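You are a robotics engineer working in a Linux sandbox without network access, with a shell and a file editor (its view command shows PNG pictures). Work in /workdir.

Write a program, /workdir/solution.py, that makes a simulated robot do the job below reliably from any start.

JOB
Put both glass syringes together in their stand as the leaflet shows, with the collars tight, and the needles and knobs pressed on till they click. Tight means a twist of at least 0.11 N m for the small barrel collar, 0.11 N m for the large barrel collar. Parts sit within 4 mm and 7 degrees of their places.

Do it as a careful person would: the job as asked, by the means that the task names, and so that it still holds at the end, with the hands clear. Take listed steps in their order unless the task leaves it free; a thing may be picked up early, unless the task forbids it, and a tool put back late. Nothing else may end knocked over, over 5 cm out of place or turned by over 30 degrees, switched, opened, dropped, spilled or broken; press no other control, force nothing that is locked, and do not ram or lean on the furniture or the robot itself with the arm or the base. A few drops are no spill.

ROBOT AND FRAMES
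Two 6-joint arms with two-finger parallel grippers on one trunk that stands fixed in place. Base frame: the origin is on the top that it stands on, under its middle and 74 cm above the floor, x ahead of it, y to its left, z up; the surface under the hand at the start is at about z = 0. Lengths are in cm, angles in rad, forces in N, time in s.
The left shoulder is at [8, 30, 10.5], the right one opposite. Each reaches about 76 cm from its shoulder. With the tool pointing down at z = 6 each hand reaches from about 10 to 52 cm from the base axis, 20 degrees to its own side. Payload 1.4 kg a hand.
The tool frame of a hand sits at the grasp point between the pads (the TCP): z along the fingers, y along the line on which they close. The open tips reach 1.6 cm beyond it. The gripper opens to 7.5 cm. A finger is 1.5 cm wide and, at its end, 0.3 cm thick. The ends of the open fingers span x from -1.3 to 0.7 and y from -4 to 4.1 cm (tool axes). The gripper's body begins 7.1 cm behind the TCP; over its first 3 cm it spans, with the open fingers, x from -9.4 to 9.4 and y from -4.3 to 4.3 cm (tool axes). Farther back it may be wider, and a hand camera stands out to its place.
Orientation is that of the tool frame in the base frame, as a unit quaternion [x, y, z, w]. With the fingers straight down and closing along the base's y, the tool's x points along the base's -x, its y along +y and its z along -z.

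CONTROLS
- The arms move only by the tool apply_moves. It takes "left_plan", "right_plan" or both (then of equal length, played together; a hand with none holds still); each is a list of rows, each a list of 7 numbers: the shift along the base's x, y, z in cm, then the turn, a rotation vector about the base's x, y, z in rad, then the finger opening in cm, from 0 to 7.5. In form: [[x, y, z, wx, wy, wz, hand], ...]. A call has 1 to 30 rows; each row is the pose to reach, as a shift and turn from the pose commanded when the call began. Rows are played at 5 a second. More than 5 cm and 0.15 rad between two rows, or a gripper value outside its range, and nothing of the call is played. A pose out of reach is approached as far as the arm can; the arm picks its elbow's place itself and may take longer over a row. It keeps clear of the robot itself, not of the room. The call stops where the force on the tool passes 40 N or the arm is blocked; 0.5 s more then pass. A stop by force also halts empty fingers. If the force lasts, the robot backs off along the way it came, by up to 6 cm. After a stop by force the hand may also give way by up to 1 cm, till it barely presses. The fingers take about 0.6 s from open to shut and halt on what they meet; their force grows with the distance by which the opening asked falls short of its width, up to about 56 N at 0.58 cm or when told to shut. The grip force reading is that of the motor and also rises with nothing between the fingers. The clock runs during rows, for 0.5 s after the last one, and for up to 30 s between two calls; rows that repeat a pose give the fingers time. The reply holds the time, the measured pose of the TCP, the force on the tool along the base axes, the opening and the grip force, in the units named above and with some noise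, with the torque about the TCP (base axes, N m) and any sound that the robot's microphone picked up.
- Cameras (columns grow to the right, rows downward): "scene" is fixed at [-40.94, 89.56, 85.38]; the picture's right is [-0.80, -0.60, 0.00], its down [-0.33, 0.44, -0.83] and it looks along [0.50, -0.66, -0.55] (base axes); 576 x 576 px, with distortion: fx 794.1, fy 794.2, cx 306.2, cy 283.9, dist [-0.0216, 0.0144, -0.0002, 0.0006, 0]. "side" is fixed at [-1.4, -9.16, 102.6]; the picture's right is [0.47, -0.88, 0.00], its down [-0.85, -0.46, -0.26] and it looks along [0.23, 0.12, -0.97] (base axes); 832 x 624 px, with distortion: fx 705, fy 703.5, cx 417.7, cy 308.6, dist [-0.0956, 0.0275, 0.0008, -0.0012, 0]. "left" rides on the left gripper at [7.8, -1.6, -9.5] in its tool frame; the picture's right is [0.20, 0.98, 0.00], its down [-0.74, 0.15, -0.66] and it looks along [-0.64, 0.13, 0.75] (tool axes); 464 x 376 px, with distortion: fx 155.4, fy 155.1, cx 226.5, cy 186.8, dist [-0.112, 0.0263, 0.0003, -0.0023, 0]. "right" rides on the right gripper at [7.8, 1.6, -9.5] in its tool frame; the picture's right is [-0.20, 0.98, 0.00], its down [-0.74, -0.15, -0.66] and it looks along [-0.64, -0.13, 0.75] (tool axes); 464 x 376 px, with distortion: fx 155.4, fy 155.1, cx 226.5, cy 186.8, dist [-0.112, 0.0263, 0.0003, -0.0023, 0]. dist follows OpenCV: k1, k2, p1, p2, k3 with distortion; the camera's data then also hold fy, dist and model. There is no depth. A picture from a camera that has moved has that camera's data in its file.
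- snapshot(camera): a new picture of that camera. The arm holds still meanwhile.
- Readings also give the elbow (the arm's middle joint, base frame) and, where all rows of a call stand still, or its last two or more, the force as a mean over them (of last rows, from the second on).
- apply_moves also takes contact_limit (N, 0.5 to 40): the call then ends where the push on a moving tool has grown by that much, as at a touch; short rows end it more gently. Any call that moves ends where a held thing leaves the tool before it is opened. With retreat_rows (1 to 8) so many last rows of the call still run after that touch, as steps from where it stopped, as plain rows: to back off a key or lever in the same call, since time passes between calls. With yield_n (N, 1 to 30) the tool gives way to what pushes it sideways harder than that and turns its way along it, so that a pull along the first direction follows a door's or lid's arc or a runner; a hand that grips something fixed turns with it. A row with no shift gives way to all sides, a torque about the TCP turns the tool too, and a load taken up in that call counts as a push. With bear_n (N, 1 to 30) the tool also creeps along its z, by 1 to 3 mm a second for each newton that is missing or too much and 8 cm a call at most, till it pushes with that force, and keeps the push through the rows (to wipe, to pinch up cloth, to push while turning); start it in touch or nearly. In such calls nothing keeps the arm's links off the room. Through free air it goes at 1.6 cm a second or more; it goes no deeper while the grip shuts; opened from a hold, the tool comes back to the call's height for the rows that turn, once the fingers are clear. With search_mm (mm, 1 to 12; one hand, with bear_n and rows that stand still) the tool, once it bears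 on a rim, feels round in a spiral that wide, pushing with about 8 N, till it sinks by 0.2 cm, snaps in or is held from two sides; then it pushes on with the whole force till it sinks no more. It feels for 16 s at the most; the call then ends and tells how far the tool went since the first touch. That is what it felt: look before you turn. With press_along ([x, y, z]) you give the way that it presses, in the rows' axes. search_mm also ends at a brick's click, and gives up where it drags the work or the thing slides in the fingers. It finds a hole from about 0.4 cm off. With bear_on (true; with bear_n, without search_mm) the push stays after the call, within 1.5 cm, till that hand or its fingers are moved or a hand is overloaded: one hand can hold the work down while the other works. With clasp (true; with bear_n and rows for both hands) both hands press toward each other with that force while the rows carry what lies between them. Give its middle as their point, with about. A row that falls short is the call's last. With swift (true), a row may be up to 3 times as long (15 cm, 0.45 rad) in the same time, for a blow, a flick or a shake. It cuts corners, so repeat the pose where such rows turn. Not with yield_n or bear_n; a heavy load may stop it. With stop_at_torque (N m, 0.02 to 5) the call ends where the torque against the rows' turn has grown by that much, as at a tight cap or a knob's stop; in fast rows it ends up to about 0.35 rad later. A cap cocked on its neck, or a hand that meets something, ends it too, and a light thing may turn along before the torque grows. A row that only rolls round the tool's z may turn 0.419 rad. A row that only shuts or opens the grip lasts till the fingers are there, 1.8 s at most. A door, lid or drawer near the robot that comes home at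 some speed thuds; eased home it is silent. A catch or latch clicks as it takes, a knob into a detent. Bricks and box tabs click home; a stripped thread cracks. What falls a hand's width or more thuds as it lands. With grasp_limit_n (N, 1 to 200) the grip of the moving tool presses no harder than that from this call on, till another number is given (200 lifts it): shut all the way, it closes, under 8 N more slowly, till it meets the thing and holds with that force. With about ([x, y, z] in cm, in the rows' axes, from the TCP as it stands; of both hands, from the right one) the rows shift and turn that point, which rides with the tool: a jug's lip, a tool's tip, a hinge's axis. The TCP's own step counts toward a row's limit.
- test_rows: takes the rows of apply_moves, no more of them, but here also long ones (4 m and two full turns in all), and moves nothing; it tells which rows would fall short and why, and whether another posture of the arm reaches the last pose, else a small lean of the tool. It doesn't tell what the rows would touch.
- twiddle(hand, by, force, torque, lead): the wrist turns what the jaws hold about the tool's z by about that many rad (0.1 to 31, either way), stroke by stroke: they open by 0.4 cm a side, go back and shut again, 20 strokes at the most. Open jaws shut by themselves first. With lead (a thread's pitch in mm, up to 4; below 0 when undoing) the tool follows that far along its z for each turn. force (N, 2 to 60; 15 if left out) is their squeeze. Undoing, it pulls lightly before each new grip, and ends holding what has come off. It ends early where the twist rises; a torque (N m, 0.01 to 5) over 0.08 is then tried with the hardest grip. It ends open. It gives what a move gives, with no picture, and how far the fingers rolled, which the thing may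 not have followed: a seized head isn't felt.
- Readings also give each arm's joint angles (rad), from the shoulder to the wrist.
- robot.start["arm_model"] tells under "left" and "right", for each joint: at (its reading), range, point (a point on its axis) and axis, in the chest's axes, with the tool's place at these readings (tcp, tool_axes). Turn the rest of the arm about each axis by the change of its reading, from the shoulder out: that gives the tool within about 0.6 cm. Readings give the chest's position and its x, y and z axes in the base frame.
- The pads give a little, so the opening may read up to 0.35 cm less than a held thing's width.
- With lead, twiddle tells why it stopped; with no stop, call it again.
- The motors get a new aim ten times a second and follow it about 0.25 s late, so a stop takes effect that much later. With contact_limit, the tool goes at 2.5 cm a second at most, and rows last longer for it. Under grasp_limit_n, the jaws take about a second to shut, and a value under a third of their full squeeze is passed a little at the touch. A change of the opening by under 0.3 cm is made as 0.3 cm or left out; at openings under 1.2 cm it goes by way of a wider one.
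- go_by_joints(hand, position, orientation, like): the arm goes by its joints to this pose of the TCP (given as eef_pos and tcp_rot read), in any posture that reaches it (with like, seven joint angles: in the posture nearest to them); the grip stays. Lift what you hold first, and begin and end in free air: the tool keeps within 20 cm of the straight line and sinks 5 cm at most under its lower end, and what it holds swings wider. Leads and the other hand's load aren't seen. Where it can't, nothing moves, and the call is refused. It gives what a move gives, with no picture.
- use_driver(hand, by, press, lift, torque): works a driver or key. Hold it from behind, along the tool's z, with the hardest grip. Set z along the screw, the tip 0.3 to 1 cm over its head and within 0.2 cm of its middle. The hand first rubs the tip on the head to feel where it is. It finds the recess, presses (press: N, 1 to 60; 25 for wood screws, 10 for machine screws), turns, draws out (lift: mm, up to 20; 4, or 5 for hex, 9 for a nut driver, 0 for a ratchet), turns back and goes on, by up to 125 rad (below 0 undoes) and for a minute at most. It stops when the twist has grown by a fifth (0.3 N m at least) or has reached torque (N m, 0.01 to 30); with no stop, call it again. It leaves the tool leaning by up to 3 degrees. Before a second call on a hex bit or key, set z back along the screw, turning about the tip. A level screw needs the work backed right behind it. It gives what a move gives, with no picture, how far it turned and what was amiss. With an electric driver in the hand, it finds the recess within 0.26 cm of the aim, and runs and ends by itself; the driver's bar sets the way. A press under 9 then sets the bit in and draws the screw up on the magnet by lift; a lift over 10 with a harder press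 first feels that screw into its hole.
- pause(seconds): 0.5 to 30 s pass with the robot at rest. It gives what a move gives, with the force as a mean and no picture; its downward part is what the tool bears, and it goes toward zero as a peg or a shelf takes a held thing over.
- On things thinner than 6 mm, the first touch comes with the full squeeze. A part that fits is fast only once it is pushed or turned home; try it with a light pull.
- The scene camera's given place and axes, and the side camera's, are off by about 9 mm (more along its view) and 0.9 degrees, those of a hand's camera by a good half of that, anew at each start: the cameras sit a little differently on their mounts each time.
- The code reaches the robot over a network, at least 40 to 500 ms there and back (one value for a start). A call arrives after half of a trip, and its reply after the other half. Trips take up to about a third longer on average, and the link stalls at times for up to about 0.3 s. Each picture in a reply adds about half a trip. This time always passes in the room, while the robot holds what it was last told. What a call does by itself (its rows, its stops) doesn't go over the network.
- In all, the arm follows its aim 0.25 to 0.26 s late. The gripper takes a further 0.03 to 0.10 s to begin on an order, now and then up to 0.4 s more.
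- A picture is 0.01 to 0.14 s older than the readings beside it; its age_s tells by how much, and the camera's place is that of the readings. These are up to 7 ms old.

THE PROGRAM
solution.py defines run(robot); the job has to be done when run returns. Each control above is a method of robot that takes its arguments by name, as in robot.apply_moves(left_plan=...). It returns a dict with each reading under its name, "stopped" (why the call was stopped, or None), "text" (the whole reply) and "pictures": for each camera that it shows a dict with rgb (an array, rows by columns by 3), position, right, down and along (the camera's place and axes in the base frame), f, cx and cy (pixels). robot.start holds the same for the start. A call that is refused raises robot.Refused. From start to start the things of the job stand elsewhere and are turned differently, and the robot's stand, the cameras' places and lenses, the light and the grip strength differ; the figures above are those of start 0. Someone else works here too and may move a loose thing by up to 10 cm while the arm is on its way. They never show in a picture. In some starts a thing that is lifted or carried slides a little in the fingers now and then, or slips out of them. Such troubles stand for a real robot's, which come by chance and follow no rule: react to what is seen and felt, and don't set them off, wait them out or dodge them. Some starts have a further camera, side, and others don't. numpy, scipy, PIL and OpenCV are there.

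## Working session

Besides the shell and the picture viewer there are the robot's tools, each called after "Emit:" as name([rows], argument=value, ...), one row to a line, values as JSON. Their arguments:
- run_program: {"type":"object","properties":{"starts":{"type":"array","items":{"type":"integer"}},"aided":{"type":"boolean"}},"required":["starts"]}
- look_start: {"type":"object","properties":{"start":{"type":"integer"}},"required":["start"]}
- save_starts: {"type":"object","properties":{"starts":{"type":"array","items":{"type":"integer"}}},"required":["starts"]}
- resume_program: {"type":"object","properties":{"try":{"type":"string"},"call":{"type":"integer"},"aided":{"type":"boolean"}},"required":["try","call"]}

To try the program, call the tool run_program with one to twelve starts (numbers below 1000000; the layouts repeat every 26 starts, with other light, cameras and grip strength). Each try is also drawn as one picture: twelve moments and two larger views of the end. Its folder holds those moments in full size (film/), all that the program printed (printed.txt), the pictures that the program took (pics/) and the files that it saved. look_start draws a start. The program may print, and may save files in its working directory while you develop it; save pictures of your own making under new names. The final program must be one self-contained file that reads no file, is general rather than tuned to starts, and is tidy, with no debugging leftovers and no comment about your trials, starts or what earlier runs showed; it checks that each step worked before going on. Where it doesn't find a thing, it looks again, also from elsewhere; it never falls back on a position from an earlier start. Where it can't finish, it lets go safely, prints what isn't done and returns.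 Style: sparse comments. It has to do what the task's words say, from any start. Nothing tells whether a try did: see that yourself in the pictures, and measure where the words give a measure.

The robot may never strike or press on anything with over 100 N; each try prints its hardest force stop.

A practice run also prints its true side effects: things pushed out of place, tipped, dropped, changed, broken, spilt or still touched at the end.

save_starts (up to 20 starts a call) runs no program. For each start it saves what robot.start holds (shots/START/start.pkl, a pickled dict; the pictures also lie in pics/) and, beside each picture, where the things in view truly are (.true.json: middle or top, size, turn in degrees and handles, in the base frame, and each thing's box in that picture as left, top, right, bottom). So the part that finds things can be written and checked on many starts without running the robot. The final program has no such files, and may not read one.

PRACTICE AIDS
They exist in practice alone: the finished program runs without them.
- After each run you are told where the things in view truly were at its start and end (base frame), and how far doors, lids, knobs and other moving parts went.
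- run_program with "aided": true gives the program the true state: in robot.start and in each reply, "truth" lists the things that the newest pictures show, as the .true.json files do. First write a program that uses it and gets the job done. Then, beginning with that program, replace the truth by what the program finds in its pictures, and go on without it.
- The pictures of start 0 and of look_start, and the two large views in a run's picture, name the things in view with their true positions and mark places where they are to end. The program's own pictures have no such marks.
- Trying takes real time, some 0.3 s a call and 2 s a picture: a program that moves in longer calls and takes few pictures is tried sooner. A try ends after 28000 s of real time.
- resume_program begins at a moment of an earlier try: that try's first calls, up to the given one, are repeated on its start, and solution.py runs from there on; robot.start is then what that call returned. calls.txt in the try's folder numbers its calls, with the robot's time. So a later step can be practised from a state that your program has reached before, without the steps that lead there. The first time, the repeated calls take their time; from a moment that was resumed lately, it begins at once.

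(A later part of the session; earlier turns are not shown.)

Emit:
run_program(starts=[100,101,102,103,104,105,106,107,108,109,110,111])

```text
start 100: the program ran to its end; ended at 474 s after 314 calls; force stops 0; side effects: none; picture: runs/035_start100/film.png
truly, at the start (base frame, cm): syringe stand middle [42.1, 16.7, 5.9], turned 75.0 degrees; small syringe barrel middle [42.8, 49.8, 4.1], turned -103.0 degrees; small syringe plunger middle [36.8, -0.9, 5.2], turned -78.0 degrees; large syringe barrel middle [40.7, 40.1, 4.7], turned -103.0 degrees; large syringe plunger middle [38.9, -10.7, 5.8], turned -78.0 degrees; capped syringe needle middle [23.1, 42.1, 3.8], turned -84.0 degrees; small barrel collar middle [23.6, 10.6, 0.7], turned -73.0 degrees; thumb knob middle [55.4, -5.5, 0.8], turned -63.0 degrees; capped syringe needle middle [23.7, 36.2, 3.8], turned -84.0 degrees; large barrel collar middle [18.2, -0.3, 0.7], turned -101.0 degrees; thumb knob middle [17.0, -16.8, 0.8], turned 52.0 degrees; barrel block middle [41.8, 45.0, 1.7], turned -103.0 degrees; needle block middle [23.4, 39.2, 2.2], turned -84.0 degrees; leaflet middle [62.0, 23.4, 13.3], turned -92.0 degrees; plunger block middle [37.8, -5.8, 0.8], turned -78.0 degrees
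truly, at the end (base frame, cm): syringe stand middle [42.1, 16.7, 5.9], turned 75.0 degrees; small syringe barrel middle [40.7, 11.9, 12.3], turned -165.0 degrees; small syringe plunger middle [36.8, -0.9, 5.2], turned -78.0 degrees; large syringe barrel middle [43.4, 21.6, 12.9], turned -132.0 degrees; large syringe plunger middle [38.9, -10.7, 5.8], turned -78.0 degrees; capped syringe needle middle [16.2, 36.0, 0.3], turned -30.0 degrees; small barrel collar middle [23.6, 10.6, 0.7], turned -73.0 degrees; thumb knob middle [55.4, -5.5, 0.8], turned -63.0 degrees; capped syringe needle middle [24.3, 35.1, 3.8], turned -50.0 degrees; large barrel collar middle [18.2, -0.3, 0.7], turned -101.0 degrees; thumb knob middle [17.0, -16.8, 0.8], turned 52.0 degrees; needle block middle [22.8, 37.7, 2.2], turned -62.0 degrees; barrel block middle [41.7, 44.9, 1.7], turned -103.0 degrees; plunger block middle [37.8, -5.8, 0.8], turned -78.0 degrees; leaflet middle [62.0, 23.4, 13.3], turned -92.0 degrees
fit needle (small): the needle stayed in its block
fit needle (small): the small needle is not where it was
fit needle (small): the small needle is not where it was
fit needle (small): the small needle is not where it was
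fit needle (small): the small needle is not where it was
fit needle (small): the small needle is not where it was
Not done: fit needle (small), fit needle (large), fit plunger (small), fit plunger (large), place collar (small), place collar (large), tighten collar (small), tighten collar (large), fit knob (small), fit knob (large), check (small), check (large)

start 101: the program ran to its end; ended at 1246 s after 830 calls; force stops 0; side effects: none; picture: runs/035_start101/film.png
truly, at the start (base frame, cm): syringe stand middle [27.8, 5.6, 5.9], turned 93.0 degrees; small syringe barrel middle [39.0, 28.5, 4.1], turned -81.0 degrees; small syringe plunger middle [34.6, -11.9, 5.2], turned -117.0 degrees; large syringe barrel middle [40.5, 18.6, 4.7], turned -81.0 degrees; large syringe plunger middle [30.1, -20.8, 5.8], turned -117.0 degrees; capped syringe needle middle [27.9, 29.2, 3.8], turned -99.0 degrees; small barrel collar middle [22.8, -14.0, 0.7], turned -88.0 degrees; thumb knob middle [38.1, 9.7, 0.8], turned -49.0 degrees; capped syringe needle middle [26.9, 23.2, 3.8], turned -99.0 degrees; large barrel collar middle [17.5, -8.7, 0.7], turned -101.0 degrees; thumb knob middle [39.2, -2.8, 0.8], turned 47.0 degrees; barrel block middle [39.8, 23.6, 1.7], turned -81.0 degrees; needle block middle [27.4, 26.2, 2.2], turned -99.0 degrees; plunger block middle [32.3, -16.3, 0.8], turned -117.0 degrees; leaflet middle [56.1, 9.7, 13.3], turned -89.0 degrees
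truly, at the end (base frame, cm): syringe stand middle [27.8, 5.6, 5.9], turned 93.0 degrees; small syringe barrel middle [28.2, 0.6, 12.3], turned -134.0 degrees; small syringe plunger middle [28.2, 0.6, 14.5], turned -86.0 degrees; large syringe barrel middle [27.6, 10.5, 12.9], turned -119.0 degrees; large syringe plunger middle [27.6, 10.5, 15.1], turned -81.0 degrees; capped syringe needle middle [27.6, 10.5, 6.1], turned -150.0 degrees; small barrel collar middle [28.2, 0.6, 15.9], turned -73.0 degrees; thumb knob middle [27.6, 10.5, 20.2], turned -17.0 degrees; capped syringe needle middle [28.2, 0.6, 6.1], turned -152.0 degrees; large barrel collar middle [27.6, 10.5, 17.1], turned -72.0 degrees; thumb knob middle [28.2, 0.6, 19.0], turned 32.0 degrees; needle block middle [27.4, 26.2, 2.2], turned -99.0 degrees; plunger block middle [32.3, -16.3, 0.8], turned -118.0 degrees; barrel block middle [39.7, 23.6, 1.7], turned -81.0 degrees
Both syringes are assembled.

start 102: the program ran to its end; ended at 1325 s after 882 calls; force stops 0; side effects: none; picture: runs/035_start102/film.png
truly, at the start (base frame, cm): syringe stand middle [39.1, 2.4, 5.9], turned -171.0 degrees; small syringe barrel middle [37.3, 24.9, 4.1], turned -78.0 degrees; small syringe plunger middle [44.3, -15.9, 5.2], turned -66.0 degrees; large syringe barrel middle [39.5, 15.1, 4.7], turned -78.0 degrees; large syringe plunger middle [48.3, -25.0, 5.8], turned -66.0 degrees; capped syringe needle middle [28.2, 24.1, 3.8], turned -113.0 degrees; small barrel collar middle [33.7, -8.4, 0.7], turned -92.0 degrees; thumb knob middle [25.9, -10.7, 0.8], turned -154.0 degrees; capped syringe needle middle [25.8, 18.6, 3.8], turned -113.0 degrees; large barrel collar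 middle [27.9, -26.9, 0.7], turned -99.0 degrees; thumb knob middle [39.6, -36.8, 0.8], turned 79.0 degrees; barrel block middle [38.4, 20.0, 1.7], turned -78.0 degrees; plunger block middle [46.3, -20.4, 0.8], turned -66.0 degrees; needle block middle [27.0, 21.4, 2.2], turned -113.0 degrees; leaflet middle [63.2, -3.6, 13.3], turned -90.0 degrees
truly, at the end (base frame, cm): syringe stand middle [39.1, 2.4, 5.9], turned -171.0 degrees; small syringe barrel middle [44.1, 3.2, 12.3], turned -114.0 degrees; small syringe plunger middle [44.1, 3.2, 14.5], turned -52.0 degrees; large syringe barrel middle [34.2, 1.7, 12.9], turned -102.0 degrees; large syringe plunger middle [34.2, 1.7, 15.1], turned -31.0 degrees; capped syringe needle middle [34.2, 1.7, 6.1], turned -153.0 degrees; small barrel collar middle [44.1, 3.2, 15.9], turned -137.0 degrees; thumb knob middle [44.1, 3.2, 19.0], turned -123.0 degrees; capped syringe needle middle [44.1, 3.2, 6.1], turned -128.0 degrees; large barrel collar middle [34.2, 1.7, 17.1], turned -55.0 degrees; thumb knob middle [34.2, 1.7, 20.2], turned 131.0 degrees; needle block middle [26.9, 21.3, 2.2], turned -113.0 degrees; barrel block middle [38.3, 20.0, 1.7], turned -78.0 degrees; plunger block middle [46.2, -20.4, 0.8], turned -67.0 degrees
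Both syringes are assembled.

start 103: the program ran to its end; ended at 1358 s after 869 calls; force stops 0; side effects: none; picture: runs/035_start103/film.png
truly, at the start (base frame, cm): syringe stand middle [33.3, 4.8, 5.9], turned -176.0 degrees; small syringe barrel middle [44.8, 35.5, 4.1], turned -84.0 degrees; small syringe plunger middle [34.6, -17.3, 5.2], turned -95.0 degrees; large syringe barrel middle [45.7, 25.5, 4.7], turned -84.0 degrees; large syringe plunger middle [33.7, -27.2, 5.8], turned -95.0 degrees; capped syringe needle middle [25.1, 26.7, 3.8], turned -94.0 degrees; small barrel collar middle [16.9, -0.5, 0.7], turned -123.0 degrees; thumb knob middle [38.6, -6.9, 0.8], turned 135.0 degrees; capped syringe needle middle [24.7, 20.7, 3.8], turned -94.0 degrees; large barrel collar middle [15.7, -10.7, 0.7], turned -66.0 degrees; thumb knob middle [44.4, -9.0, 0.8], turned -22.0 degrees; barrel block middle [45.3, 30.5, 1.7], turned -84.0 degrees; plunger block middle [34.1, -22.2, 0.8], turned -95.0 degrees; needle block middle [24.9, 23.7, 2.2], turned -94.0 degrees; leaflet middle [60.8, 4.5, 13.3], turned -89.0 degrees
truly, at the end (base frame, cm): syringe stand middle [33.3, 4.8, 5.9], turned -176.0 degrees; small syringe barrel middle [38.4, 5.2, 12.3], turned -131.0 degrees; small syringe plunger middle [38.4, 5.2, 14.5], turned -75.0 degrees; large syringe barrel middle [28.4, 4.5, 12.9], turned -123.0 degrees; large syringe plunger middle [28.4, 4.5, 15.1], turned -43.0 degrees; capped syringe needle middle [28.4, 4.5, 6.1], turned -140.0 degrees; small barrel collar middle [38.4, 5.2, 15.9], turned -93.0 degrees; thumb knob middle [38.4, 5.2, 19.0], turned 128.0 degrees; capped syringe needle middle [38.4, 5.2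, 6.1], turned -124.0 degrees; large barrel collar middle [28.4, 4.5, 17.1], turned -36.0 degrees; thumb knob middle [28.4, 4.5, 20.2], turned 16.0 degrees; plunger block middle [34.1, -22.2, 0.8], turned -95.0 degrees; needle block middle [24.9, 23.7, 2.2], turned -94.0 degrees; barrel block middle [45.2, 30.5, 1.7], turned -84.0 degrees
fit knob (large): the large knob is not where it was
Both syringes are assembled.

start 104: the program ran to its end; ended at 1278 s after 933 calls; force stops 0; side effects: none; picture: runs/035_start104/film.png
truly, at the start (base frame, cm): syringe stand middle [11.4, 13.0, 5.9], turned 177.0 degrees; small syringe barrel middle [34.7, 39.1, 4.1], turned -74.0 degrees; small syringe plunger middle [34.0, -9.6, 5.2], turned -103.0 degrees; large syringe barrel middle [37.5, 29.5, 4.7], turned -74.0 degrees; large syringe plunger middle [31.8, -19.3, 5.8], turned -103.0 degrees; capped syringe needle middle [24.4, 30.2, 3.8], turned -113.0 degrees; small barrel collar middle [20.7, -11.4, 0.7], turned -62.0 degrees; thumb knob middle [41.0, -13.3, 0.8], turned 22.0 degrees; capped syringe needle middle [22.0, 24.7, 3.8], turned -113.0 degrees; large barrel collar middle [13.5, -8.1, 0.7], turned -57.0 degrees; thumb knob middle [30.1, -27.3, 0.8], turned -23.0 degrees; barrel block middle [36.1, 34.3, 1.7], turned -74.0 degrees; needle block middle [23.2, 27.5, 2.2], turned -113.0 degrees; plunger block middle [32.9, -14.5, 0.8], turned -103.0 degrees; leaflet middle [56.1, -2.0, 13.3], turned -90.0 degrees
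truly, at the end (base frame, cm): syringe stand middle [11.4, 13.0, 5.9], turned 177.0 degrees; small syringe barrel middle [16.4, 12.7, 12.3], turned -148.0 degrees; small syringe plunger middle [16.4, 12.7, 14.5], turned -110.0 degrees; large syringe barrel middle [6.4, 13.2, 12.9], turned -159.0 degrees; large syringe plunger middle [6.4, 13.2, 15.1], turned -131.0 degrees; capped syringe needle middle [6.4, 13.2, 6.1], turned 139.0 degrees; small barrel collar middle [16.4, 12.7, 15.9], turned -55.0 degrees; thumb knob middle [16.4, 12.7, 19.0], turned 8.0 degrees; capped syringe needle middle [16.4, 12.7, 6.2], turned 179.0 degrees; large barrel collar middle [6.4, 13.2, 17.1], turned -64.0 degrees; thumb knob middle [6.4, 13.2, 20.2], turned 59.0 degrees; barrel block middle [36.0, 34.3, 1.7], turned -74.0 degrees; needle block middle [23.1, 27.5, 2.2], turned -113.0 degrees; plunger block middle [32.9, -14.3, 0.8], turned -103.0 degrees
Both syringes are assembled.

start 105: the program ran to its end; ended at 1125 s after 832 calls; force stops 0; side effects: none; picture: runs/035_start105/film.png
truly, at the start (base frame, cm): syringe stand middle [37.1, -11.5, 5.9], turned -168.0 degrees; small syringe barrel middle [40.9, 12.6, 4.1], turned -56.0 degrees; small syringe plunger middle [39.9, -36.4, 5.2], turned -97.0 degrees; large syringe barrel middle [46.5, 4.3, 4.7], turned -56.0 degrees; large syringe plunger middle [38.7, -46.4, 5.8], turned -97.0 degrees; capped syringe needle middle [15.4, 8.1, 3.8], turned -94.0 degrees; small barrel collar middle [25.6, -28.4, 0.7], turned -78.0 degrees; thumb knob middle [32.0, -43.4, 0.8], turned 147.0 degrees; capped syringe needle middle [14.9, 2.1, 3.8], turned -94.0 degrees; large barrel collar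 middle [39.3, -25.9, 0.7], turned -64.0 degrees; thumb knob middle [20.3, -45.6, 0.8], turned -109.0 degrees; plunger block middle [39.3, -41.4, 0.8], turned -97.0 degrees; barrel block middle [43.7, 8.5, 1.7], turned -56.0 degrees; leaflet middle [62.7, -19.1, 13.3], turned -88.0 degrees; needle block middle [15.1, 5.1, 2.2], turned -94.0 degrees
truly, at the end (base frame, cm): syringe stand middle [37.1, -11.5, 5.9], turned -168.0 degrees; small syringe barrel middle [42.0, -10.4, 12.3], turned -82.0 degrees; small syringe plunger middle [41.9, -10.5, 14.5], turned -59.0 degrees; large syringe barrel middle [32.2, -12.5, 12.9], turned -64.0 degrees; large syringe plunger middle [32.2, -12.5, 15.1], turned -45.0 degrees; capped syringe needle middle [32.2, -12.5, 6.1], turned -141.0 degrees; small barrel collar middle [42.0, -10.4, 15.9], turned -27.0 degrees; thumb knob middle [41.9, -10.5, 19.0], turned -160.0 degrees; capped syringe needle middle [41.9, -10.4, 6.1], turned -119.0 degrees; large barrel collar middle [32.2, -12.5, 17.1], turned -42.0 degrees; thumb knob middle [32.2, -12.5, 20.2], turned -20.0 degrees; plunger block middle [39.1, -41.3, 0.8], turned -98.0 degrees
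Both syringes are assembled.

start 106: the program ran to its end; ended at 1198 s after 842 calls; force stops 0; side effects: none; picture: runs/035_start106/film.png
truly, at the start (base frame, cm): syringe stand middle [18.6, -9.1, 5.9], turned 179.0 degrees; small syringe barrel middle [37.0, 3.1, 4.1], turned -98.0 degrees; small syringe plunger middle [43.5, -30.1, 5.2], turned -78.0 degrees; large syringe barrel middle [35.7, -6.8, 4.7], turned -98.0 degrees; large syringe plunger middle [45.5, -39.9, 5.8], turned -78.0 degrees; capped syringe needle middle [19.2, 10.0, 3.8], turned -74.0 degrees; small barrel collar middle [27.3, -21.3, 0.7], turned -71.0 degrees; thumb knob middle [35.2, -44.0, 0.8], turned -72.0 degrees; capped syringe needle middle [20.8, 4.2, 3.8], turned -74.0 degrees; large barrel collar middle [18.6, -35.1, 0.7], turned -85.0 degrees; thumb knob middle [35.8, -18.6, 0.8], turned 179.0 degrees; needle block middle [20.0, 7.1, 2.2], turned -74.0 degrees; barrel block middle [36.3, -1.8, 1.7], turned -98.0 degrees; plunger block middle [44.5, -35.0, 0.8], turned -78.0 degrees
truly, at the end (base frame, cm): syringe stand middle [18.6, -9.1, 5.9], turned 179.0 degrees; small syringe barrel middle [23.6, -9.3, 12.3], turned -134.0 degrees; small syringe plunger middle [23.6, -9.3, 14.5], turned -33.0 degrees; large syringe barrel middle [13.6, -8.9, 12.9], turned -129.0 degrees; large syringe plunger middle [13.7, -8.9, 15.1], turned 10.0 degrees; capped syringe needle middle [23.6, -9.3, 6.1], turned -103.0 degrees; small barrel collar middle [23.6, -9.3, 15.9], turned -47.0 degrees; thumb knob middle [13.7, -8.9, 20.2], turned 25.0 degrees; capped syringe needle middle [13.6, -8.9, 6.1], turned -71.0 degrees; large barrel collar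 middle [13.6, -8.9, 17.1], turned 93.0 degrees; thumb knob middle [23.6, -9.3, 19.0], turned -151.0 degrees; plunger block middle [44.4, -34.9, 0.8], turned -79.0 degrees; needle block middle [20.0, 7.1, 2.2], turned -74.0 degrees
Both syringes are assembled.

start 107: the program ran to its end; ended at 1158 s after 838 calls; force stops 0; side effects: none; picture: runs/035_start107/film.png
truly, at the start (base frame, cm): syringe stand middle [33.3, -18.4, 5.9], turned 13.0 degrees; small syringe barrel middle [40.3, 7.1, 4.1], turned -114.0 degrees; small syringe plunger middle [43.3, -45.2, 5.2], turned -108.0 degrees; large syringe barrel middle [36.3, -2.0, 4.7], turned -114.0 degrees; large syringe plunger middle [40.3, -54.7, 5.8], turned -108.0 degrees; capped syringe needle middle [19.8, 1.7, 3.8], turned -82.0 degrees; small barrel collar middle [22.6, -32.8, 0.7], turned -82.0 degrees; thumb knob middle [39.0, -34.7, 0.8], turned -85.0 degrees; capped syringe needle middle [20.6, -4.2, 3.8], turned -82.0 degrees; large barrel collar middle [33.1, -38.3, 0.7], turned -75.0 degrees; thumb knob middle [15.9, -44.4, 0.8], turned 95.0 degrees; plunger block middle [41.8, -50.0, 0.8], turned -108.0 degrees; leaflet middle [62.1, -14.0, 13.3], turned -86.0 degrees; barrel block middle [38.3, 2.6, 1.7], turned -114.0 degrees; needle block middle [20.2, -1.2, 2.2], turned -82.0 degrees
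truly, at the end (base frame, cm): syringe stand middle [33.3, -18.4, 5.9], turned 13.0 degrees; small syringe barrel middle [28.4, -19.5, 12.3], turned -149.0 degrees; small syringe plunger middle [28.4, -19.6, 14.5], turned -73.0 degrees; large syringe barrel middle [38.2, -17.4, 12.9], turned -140.0 degrees; large syringe plunger middle [38.2, -17.4, 15.1], turned -52.0 degrees; capped syringe needle middle [28.4, -19.5, 6.1], turned -137.0 degrees; small barrel collar middle [28.4, -19.5, 15.9], turned -34.0 degrees; thumb knob middle [38.2, -17.4, 20.2], turned -55.0 degrees; capped syringe needle middle [38.2, -17.4, 6.1], turned -123.0 degrees; large barrel collar middle [38.2, -17.4, 17.1], turned -34.0 degrees; thumb knob middle [28.4, -19.6, 19.0], turned -160.0 degrees; plunger block middle [41.7, -49.9, 0.8], turned -108.0 degrees
Both syringes are assembled.

start 108: the program ran to its end; ended at 1568 s after 921 calls; force stops 0; side effects: none; picture: runs/035_start108/film.png
truly, at the start (base frame, cm): syringe stand middle [28.5, -1.9, 5.9], turned 164.0 degrees; small syringe barrel middle [40.6, 21.0, 4.1], turned -82.0 degrees; small syringe plunger middle [37.0, -16.5, 5.2], turned -84.0 degrees; large syringe barrel middle [42.0, 11.0, 4.7], turned -82.0 degrees; large syringe plunger middle [38.1, -26.4, 5.8], turned -84.0 degrees; capped syringe needle middle [23.0, 24.3, 3.8], turned -80.0 degrees; small barrel collar middle [26.0, -14.6, 0.7], turned -74.0 degrees; thumb knob middle [22.1, -46.8, 0.8], turned -51.0 degrees; capped syringe needle middle [24.0, 18.4, 3.8], turned -80.0 degrees; large barrel collar middle [26.5, -27.2, 0.7], turned -63.0 degrees; thumb knob middle [30.0, -20.8, 0.8], turned 32.0 degrees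; plunger block middle [37.6, -21.4, 0.8], turned -84.0 degrees; barrel block middle [41.3, 16.0, 1.7], turned -82.0 degrees; needle block middle [23.5, 21.3, 2.2], turned -80.0 degrees; leaflet middle [61.9, -3.4, 13.3], turned -90.0 degrees
truly, at the end (base frame, cm): syringe stand middle [28.5, -1.9, 5.9], turned 164.0 degrees; small syringe barrel middle [33.3, -3.3, 12.3], turned -125.0 degrees; small syringe plunger middle [33.3, -3.2, 14.5], turned -64.0 degrees; large syringe barrel middle [23.7, -0.5, 12.9], turned -113.0 degrees; large syringe plunger middle [23.8, -0.5, 15.1], turned -32.0 degrees; capped syringe needle middle [33.2, -3.3, 6.1], turned -177.0 degrees; small barrel collar middle [33.3, -3.3, 15.9], turned -71.0 degrees; thumb knob middle [23.8, -0.5, 20.2], turned 53.0 degrees; capped syringe needle middle [23.7, -0.5, 6.1], turned -118.0 degrees; large barrel collar middle [23.7, -0.5, 17.1], turned 4.0 degrees; thumb knob middle [33.3, -3.2, 19.0], turned 54.0 degrees; needle block middle [23.5, 21.3, 2.2], turned -80.0 degrees; plunger block middle [37.5, -21.5, 0.8], turned -84.0 degrees; barrel block middle [41.3, 16.0, 1.7], turned -83.0 degrees
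Both syringes are assembled.

start 109: the program ran to its end; ended at 1269 s after 875 calls; force stops 0; side effects: none; picture: runs/035_start109/film.png
truly, at the start (base frame, cm): syringe stand middle [23.3, -15.1, 5.9], turned -29.0 degrees; small syringe barrel middle [35.3, 9.7, 4.1], turned -80.0 degrees; small syringe plunger middle [37.8, -32.5, 5.2], turned -108.0 degrees; large syringe barrel middle [37.0, -0.2, 4.7], turned -80.0 degrees; large syringe plunger middle [34.6, -42.0, 5.8], turned -108.0 degrees; capped syringe needle middle [19.7, 7.1, 3.8], turned -76.0 degrees; small barrel collar middle [23.8, -28.2, 0.7], turned -70.0 degrees; thumb knob middle [45.8, -6.6, 0.8], turned -48.0 degrees; capped syringe needle middle [21.1, 1.3, 3.8], turned -76.0 degrees; large barrel collar middle [18.2, -31.5, 0.7], turned -75.0 degrees; thumb knob middle [25.6, -39.5, 0.8], turned 84.0 degrees; plunger block middle [36.2, -37.2, 0.8], turned -108.0 degrees; leaflet middle [61.8, -18.1, 13.3], turned -90.0 degrees; barrel block middle [36.2, 4.7, 1.7], turned -80.0 degrees; needle block middle [20.4, 4.2, 2.2], turned -76.0 degrees
truly, at the end (base frame, cm): syringe stand middle [23.3, -15.1, 5.9], turned -29.0 degrees; small syringe barrel middle [18.9, -12.7, 12.3], turned -82.0 degrees; small syringe plunger middle [18.9, -12.7, 14.5], turned -51.0 degrees; large syringe barrel middle [27.7, -17.5, 12.9], turned -97.0 degrees; large syringe plunger middle [27.7, -17.4, 15.1], turned -55.0 degrees; capped syringe needle middle [18.9, -12.7, 6.1], turned -94.0 degrees; small barrel collar middle [18.9, -12.7, 15.9], turned 2.0 degrees; thumb knob middle [18.9, -12.7, 19.0], turned -38.0 degrees; capped syringe needle middle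 [27.7, -17.5, 6.1], turned -109.0 degrees; large barrel collar middle [27.7, -17.5, 17.1], turned 14.0 degrees; thumb knob middle [27.7, -17.4, 20.2], turned 152.0 degrees; plunger block middle [36.1, -36.9, 0.8], turned -108.0 degrees
fit knob (small): the small knob is not where it was
Both syringes are assembled.

start 110: the program ran to its end; ended at 1192 s after 916 calls; force stops 0; side effects: none; picture: runs/035_start110/film.png
truly, at the start (base frame, cm): syringe stand middle [22.7, 17.5, 5.9], turned -89.0 degrees; small syringe barrel middle [41.1, 35.7, 4.1], turned -84.0 degrees; small syringe plunger middle [39.1, -4.5, 5.2], turned -95.0 degrees; large syringe barrel middle [42.1, 25.7, 4.7], turned -84.0 degrees; large syringe plunger middle [38.1, -14.5, 5.8], turned -95.0 degrees; capped syringe needle middle [32.0, 43.4, 3.8], turned -112.0 degrees; small barrel collar middle [33.6, 11.4, 0.7], turned -118.0 degrees; thumb knob middle [16.1, -0.9, 0.8], turned 96.0 degrees; capped syringe needle middle [29.8, 37.9, 3.8], turned -112.0 degrees; large barrel collar middle [31.6, -0.5, 0.7], turned -96.0 degrees; thumb knob middle [34.7, -25.3, 0.8], turned 63.0 degrees; barrel block middle [41.6, 30.7, 1.7], turned -84.0 degrees; needle block middle [30.9, 40.7, 2.2], turned -112.0 degrees; leaflet middle [56.7, 18.7, 13.3], turned -91.0 degrees; plunger block middle [38.6, -9.5, 0.8], turned -95.0 degrees
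truly, at the end (base frame, cm): syringe stand middle [22.7, 17.5, 5.9], turned -89.0 degrees; small syringe barrel middle [22.7, 22.5, 12.3], turned -118.0 degrees; small syringe plunger middle [22.7, 22.4, 14.5], turned -74.0 degrees; large syringe barrel middle [22.9, 12.5, 12.9], turned -124.0 degrees; large syringe plunger middle [22.9, 12.5, 15.1], turned -91.0 degrees; capped syringe needle middle [22.9, 12.5, 6.2], turned 178.0 degrees; small barrel collar middle [22.7, 22.5, 15.9], turned -67.0 degrees; thumb knob middle [22.7, 22.5, 19.0], turned 141.0 degrees; capped syringe needle middle [22.7, 22.5, 6.1], turned -135.0 degrees; large barrel collar middle [22.9, 12.5, 17.1], turned -121.0 degrees; thumb knob middle [22.9, 12.5, 20.2], turned 123.0 degrees; needle block middle [30.9, 40.6, 2.2], turned -113.0 degrees; barrel block middle [41.6, 30.7, 1.7], turned -84.0 degrees; plunger block middle [38.5, -9.5, 0.8], turned -96.0 degrees; leaflet middle [56.7, 18.7, 13.3], turned -91.0 degrees
Both syringes are assembled.

start 111: the program ran to its end; ended at 1273 s after 884 calls; force stops 0; side effects: none; picture: runs/035_start111/film.png
truly, at the start (base frame, cm): syringe stand middle [20.7, 0.5, 5.9], turned 33.0 degrees; small syringe barrel middle [40.4, 28.5, 4.1], turned -72.0 degrees; small syringe plunger middle [37.6, -21.8, 5.2], turned -116.0 degrees; large syringe barrel middle [43.6, 19.0, 4.7], turned -72.0 degrees; large syringe plunger middle [33.2, -30.8, 5.8], turned -116.0 degrees; capped syringe needle middle [28.3, 25.6, 3.8], turned -67.0 degrees; small barrel collar middle [32.7, -13.5, 0.7], turned -124.0 degrees; thumb knob middle [20.0, -38.7, 0.8], turned 7.0 degrees; capped syringe needle middle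 [30.6, 20.1, 3.8], turned -67.0 degrees; large barrel collar middle [16.3, -14.1, 0.7], turned -88.0 degrees; thumb knob middle [42.5, -43.3, 0.8], turned 61.0 degrees; barrel block middle [42.0, 23.7, 1.7], turned -72.0 degrees; plunger block middle [35.4, -26.3, 0.8], turned -116.0 degrees; needle block middle [29.5, 22.8, 2.2], turned -67.0 degrees; leaflet middle [58.2, 1.4, 13.3], turned -90.0 degrees
truly, at the end (base frame, cm): syringe stand middle [20.7, 0.5, 5.9], turned 33.0 degrees; small syringe barrel middle [16.4, -2.1, 12.3], turned -140.0 degrees; small syringe plunger middle [16.5, -2.1, 14.5], turned -65.0 degrees; large syringe barrel middle [25.0, 3.3, 12.9], turned -110.0 degrees; large syringe plunger middle [25.0, 3.3, 15.1], turned -57.0 degrees; capped syringe needle middle [16.4, -2.1, 6.1], turned -136.0 degrees; small barrel collar middle [16.4, -2.1, 15.9], turned -87.0 degrees; thumb knob middle [16.5, -2.1, 19.0], turned 134.0 degrees; capped syringe needle middle [25.0, 3.3, 6.1], turned -98.0 degrees; large barrel collar middle [25.0, 3.3, 17.1], turned -96.0 degrees; thumb knob middle [25.0, 3.3, 20.2], turned 143.0 degrees; needle block middle [29.4, 22.8, 2.2], turned -67.0 degrees; plunger block middle [35.3, -26.3, 0.8], turned -117.0 degrees; barrel block middle [41.9, 23.7, 1.7], turned -72.0 degrees
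tighten collar (large): no clear way for the left hand
Both syringes are assembled.
```

View /workdir/runs/035_start100/film.png

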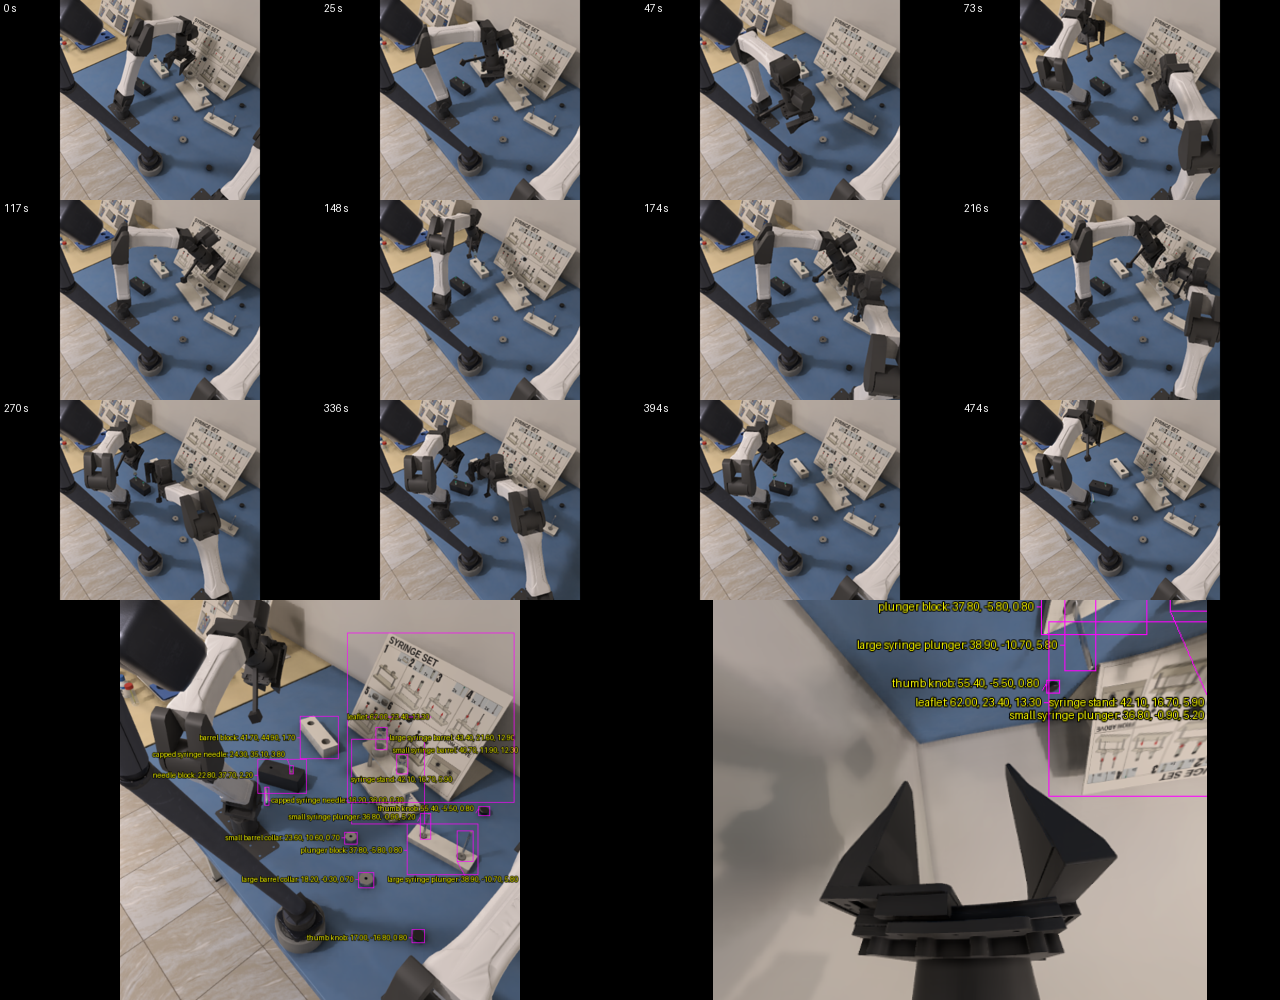

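```bash
cd /workdir && cp solution.py dev/final_035.py && ls runs/035_start100 | head -20 && wc -l runs/035_start100/calls.txt && sed -n 150,314p runs/035_start100/calls.txt | cut -c1-220
```

```text
calls.txt
film
film.png
pics
printed.txt
solution.py
314 runs/035_start100/calls.txt
150 249.4 s apply_moves
151 250.6 s apply_moves
152 251.6 s apply_moves
153 252.7 s apply_moves
154 253.7 s apply_moves
155 255.4 s apply_moves
156 259.9 s apply_moves
157 260.1 s snapshot
158 265.8 s apply_moves
159 266.0 s snapshot
160 266.5 s snapshot
161 268.1 s apply_moves
162 268.4 s snapshot
163 268.8 s snapshot
164 270.4 s apply_moves
165 271.3 s apply_moves
166 272.4 s apply_moves
167 273.4 s apply_moves
168 274.3 s apply_moves
169 275.3 s apply_moves
170 276.3 s apply_moves
171 277.2 s apply_moves
172 278.2 s apply_moves
173 279.1 s apply_moves
174 280.1 s apply_moves
175 281.1 s apply_moves
176 282.1 s apply_moves
177 283.1 s apply_moves
178 284.2 s apply_moves
179 285.6 s apply_moves
180 286.8 s apply_moves
181 288.0 s apply_moves
182 289.1 s apply_moves
183 290.5 s apply_moves
184 291.5 s apply_moves
185 292.7 s apply_moves
186 294.1 s apply_moves
187 295.0 s apply_moves
188 296.0 s apply_moves
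189 297.0 s apply_moves
190 298.8 s apply_moves
191 299.0 s snapshot
192 299.4 s snapshot
193 301.1 s apply_moves
194 302.1 s apply_moves
195 303.9 s apply_moves
196 305.7 s apply_moves
197 306.0 s snapshot
198 308.5 s apply_moves
199 308.8 s snapshot
200 309.2 s snapshot
201 310.8 s apply_moves
202 311.1 s snapshot
203 311.5 s snapshot
204 313.0 s apply_moves
205 314.0 s apply_moves
206 314.9 s apply_moves
207 315.9 s apply_moves
208 316.9 s apply_moves
209 317.9 s apply_moves
210 318.8 s apply_moves
211 319.9 s apply_moves
212 320.9 s apply_moves
213 321.8 s apply_moves
214 322.8 s apply_moves
215 323.8 s apply_moves
216 324.7 s apply_moves
217 325.8 s apply_moves
218 326.8 s apply_moves
219 327.7 s apply_moves
220 328.9 s apply_moves
221 330.1 s apply_moves
222 331.1 s apply_moves
223 332.4 s apply_moves
224 333.3 s apply_moves
225 334.5 s apply_moves
226 335.9 s apply_moves
227 337.0 s apply_moves
228 338.2 s apply_moves
229 338.4 s snapshot
230 338.8 s snapshot
231 340.6 s apply_moves
232 341.6 s apply_moves
233 342.7 s apply_moves
234 343.7 s apply_moves
235 344.7 s apply_moves
236 345.7 s apply_moves
237 346.6 s apply_moves
238 347.6 s apply_moves
239 348.6 s apply_moves
240 349.6 s apply_moves
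241 350.8 s apply_moves
242 352.0 s apply_moves
243 353.2 s apply_moves
244 354.2 s apply_moves
245 355.1 s apply_moves
246 356.3 s apply_moves
247 357.2 s apply_moves
248 358.4 s apply_moves
249 359.6 s apply_moves
250 359.9 s snapshot
251 360.2 s snapshot
252 362.2 s apply_moves
253 363.3 s apply_moves
254 364.3 s apply_moves
255 368.1 s apply_moves
256 368.4 s snapshot
257 369.5 s apply_moves
258 373.3 s apply_moves
259 373.5 s snapshot
260 378.5 s apply_moves
261 381.1 s apply_moves
262 381.3 s snapshot
263 382.7 s apply_moves
264 386.5 s apply_moves
265 386.7 s snapshot
266 387.9 s apply_moves
267 389.9 s apply_moves
268 390.1 s snapshot
269 394.1 s apply_moves
270 398.9 s apply_moves
271 399.1 s snapshot
272 400.4 s apply_moves
273 406.1 s apply_moves
274 406.3 s snapshot
275 407.4 s apply_moves
276 412.4 s apply_moves
277 412.6 s snapshot
278 417.0 s apply_moves
279 419.5 s apply_moves
280 419.8 s snapshot
281 421.1 s apply_moves
282 425.5 s apply_moves
283 425.7 s snapshot
284 426.8 s apply_moves
285 430.2 s apply_moves
286 430.5 s snapshot
287 435.0 s apply_moves
288 437.6 s apply_moves
289 437.9 s snapshot
290 442.4 s apply_moves
291 442.7 s snapshot
292 446.6 s apply_moves
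293 446.8 s snapshot
294 447.2 s snapshot
295 449.1 s apply_moves
296 450.0 s apply_moves
297 451.0 s apply_moves
298 452.0 s apply_moves
299 452.9 s apply_moves
300 453.9 s apply_moves
301 454.9 s apply_moves
302 455.9 s apply_moves
303 456.8 s apply_moves
304 457.8 s apply_moves
305 458.8 s apply_moves
306 459.8 s apply_moves
307 460.7 s apply_moves
308 461.7 s apply_moves
309 462.7 s apply_moves
310 463.8 s apply_moves
311 464.8 s apply_moves
312 466.6 s apply_moves
313 470.0 s apply_moves
314 473.4 s apply_moves
```

```bash
cd /workdir && cat src/i_job.py
```

```text
# ---------------------------------------------------------------- the job

class Job(Wrists):
    def __init__(self, robot):
        super().__init__(robot)
        self.checked = set()

    def parts(self, size):
        return [self.scene[size + ' ' + kind] for kind in ('barrel', 'needle', 'plunger', 'collar', 'knob')]

    def sleeve(self, size, below=0.0):
        stand = self.scene['stand']
        return Station(stand.point(BARREL_SEAT, SLOT[size]), 5.4 + below + (below == 0) * .4, ['stand'], 0, below)

    def seat_barrel(self, size):
        barrel, needle = self.parts(size)[:2]
        arm, R = self.fetch(barrel, self.sleeve(size, NEEDLE_OUT * (needle.parent is barrel)))
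        self.return_to(arm, R, self.scene['stand'], BARREL_SEAT, SLOT[size])
        self.observe([arm], barrel)

    def fit_needle(self, size):
        barrel, needle = self.parts(size)[:2]
        block = self.scene['needle block']
        arm, R, _ = self.fetch(barrel, Station(needle.point(NEEDLE_OUT), 6, self.names(block), 27, NEEDLE_OUT),
                               self.sleeve(size, NEEDLE_OUT))
        gate = Gate(barrel, 0, needle, NEEDLE_LENGTH)
        self.present(arm, R, gate, 1)
        self.click_on(arm, R, gate, -.1, NEEDLE_LENGTH - NEEDLE_OUT, (21, 27, 33))
        x, _, z = block.local(needle.point(0))
        needle.seat(barrel, -NEEDLE_OUT, 0, spread_of(.03, .1, 1.5), NEEDLE_LENGTH)
        barrel.home, barrel.home_x, barrel.home_z = block, x, z + NEEDLE_OUT
        self.weigh(arm)
        self.jostle(block)
        self.raise_part(arm, 6, 4)
        if self.shown_better(self.observe(self.watchers), needle, block, z, x):
            barrel.home, barrel.home_x, barrel.home_z = self.scene['stand'], SLOT[size], BARREL_SEAT
            raise Trouble('the needle stayed in its block')

    def fit_plunger(self, size):
        barrel, _, plunger = self.parts(size)[:3]
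        full = barrel.height - PLUNGER_SEAT
        arm, R = self.fetch(plunger, Station(barrel.point(PLUNGER_SEAT), full + 2.2, self.names(barrel) + ['stand']))
        gate = Gate(plunger, 0, barrel, barrel.height)
        self.present(arm, R, gate, full)
        self.put_in(arm, R, gate, PLUNGER_SEAT)
        self.observe([arm], plunger)

    def place_collar(self, size):
        barrel, _, plunger, collar, _ = self.parts(size)
        rest = barrel.height - COLLAR_REST
        arm, R = self.fetch(collar, Station(barrel.point(rest), 6, self.names(barrel)))
        self.present(arm, R, Gate(collar, 0, plunger, plunger.height), 3.5)
        self.enter(arm, R, Gate(collar, .9, plunger, plunger.height), .6)
        self.put_in(arm, R, Gate(collar, 0, barrel, barrel.height), rest)
        collar.screwed = 0
        self.observe([arm], collar)

    def tighten_collar(self, size):
        barrel, _, _, collar, _ = self.parts(size)
        self.screw(barrel, collar)

    def fit_knob(self, size):
        barrel, _, plunger, _, knob = self.parts(size)
        rest = plunger.height - KNOB_DEPTH
        arm, R = self.fetch(knob, Station(plunger.point(rest), 4, self.names(barrel), 27))
        gate = Gate(knob, 0, plunger, plunger.height)
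        self.present(arm, R, gate, 1)
        self.click_on(arm, R, gate, .55, KNOB_DEPTH, (30, 33))
        knob.seat(plunger, rest, 0, spread_of(.03, .15, 1.5), .5)
        self.jostle(barrel)
        self.let_go(arm, 3.5)
        self.observe([arm], knob)

    def open_steps(self):
        """What is still to do, in the leaflet's order."""
        steps = [(-1, self.survey)] * (not self.surveyed)
        for size in SIZES:
            barrel, needle, plunger, collar, knob = self.parts(size)
            seated = barrel.parent is self.scene['stand']
            steps += [(0, self.seat_barrel, size)] * (not seated and (needle.parent is barrel or barrel.home is not self.scene['stand']))
            steps += [(1, self.fit_needle, size)] * (needle.parent is not barrel)
            steps += [(2, self.fit_plunger, size)] * (plunger.parent is not barrel)
            steps += [(3, self.place_collar, size)] * (collar.parent is not barrel)
            steps += [(4, self.tighten_collar, size)] * (not collar.fast)
            steps += [(5, self.fit_knob, size)] * (knob.parent is not plunger)
            steps += [(6, self.check, size)] * (size not in self.checked)
        return [step[1:] for step in sorted(steps, key=lambda step: step[0])]

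    def recover(self):
        """Brings both hands clear, with whatever they still hold."""
        for arm in sorted(self.arms.values(), key=lambda arm: arm.pose()[1][2, 2]):
            self.withdraw(arm)

    def check(self, size):
        """Looks at a finished syringe once more."""
        barrel, _, _, collar, knob = self.parts(size)
        arm = self.face(np.array([barrel.point(4.5), knob.point(1)]), self.arms.values(), steep=True)
        self.observe([arm], barrel, collar, knob)
        if barrel.frame()[1][2, 2] < math.cos(6 * DEG):
            print('The %s syringe leans in its sleeve.' % size)
        self.checked.add(size)

    def work(self):
        failures, troubled = collections.Counter(), False
        while self.open_steps():
            step, *args = self.open_steps()[0]
            try:
                if troubled:
                    troubled = False
                    self.recover()
                if self.surveyed:
                    self.find_missing()
                step(*args)
                self.finished(title(step, *args))  # dev
            except Trouble as trouble:
                print('%s: %s' % (title(step, *args), trouble))
                failures[title(step, *args)] += 1
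                troubled = True
                if failures[title(step, *args)] > 5:
                    return

    def leave(self):
        """Puts down what a hand still holds and takes both hands clear."""
        with contextlib.suppress(Trouble):
            self.recover()
        for arm in self.arms.values():
            for action in (self.put_back, self.set_down, self.put_back, self.set_down):
                with contextlib.suppress(Trouble):
                    if arm.held:
                        action(arm)
        for arm in list(self.arms.values()) * 2:
            with contextlib.suppress(Trouble):
                self.withdraw(arm)
                self.park(arm)


def title(step, *args):
    return ' '.join([step.__name__.replace('_', ' ')] + ['(%s)' % arg for arg in args])


def run(robot):
    job = Job(robot)
    try:
        job.work()
    finally:
        job.leave()
        print('Not done: ' + ', '.join(title(*step) for step in job.open_steps()) if job.open_steps() else 'Both syringes are assembled.')
```

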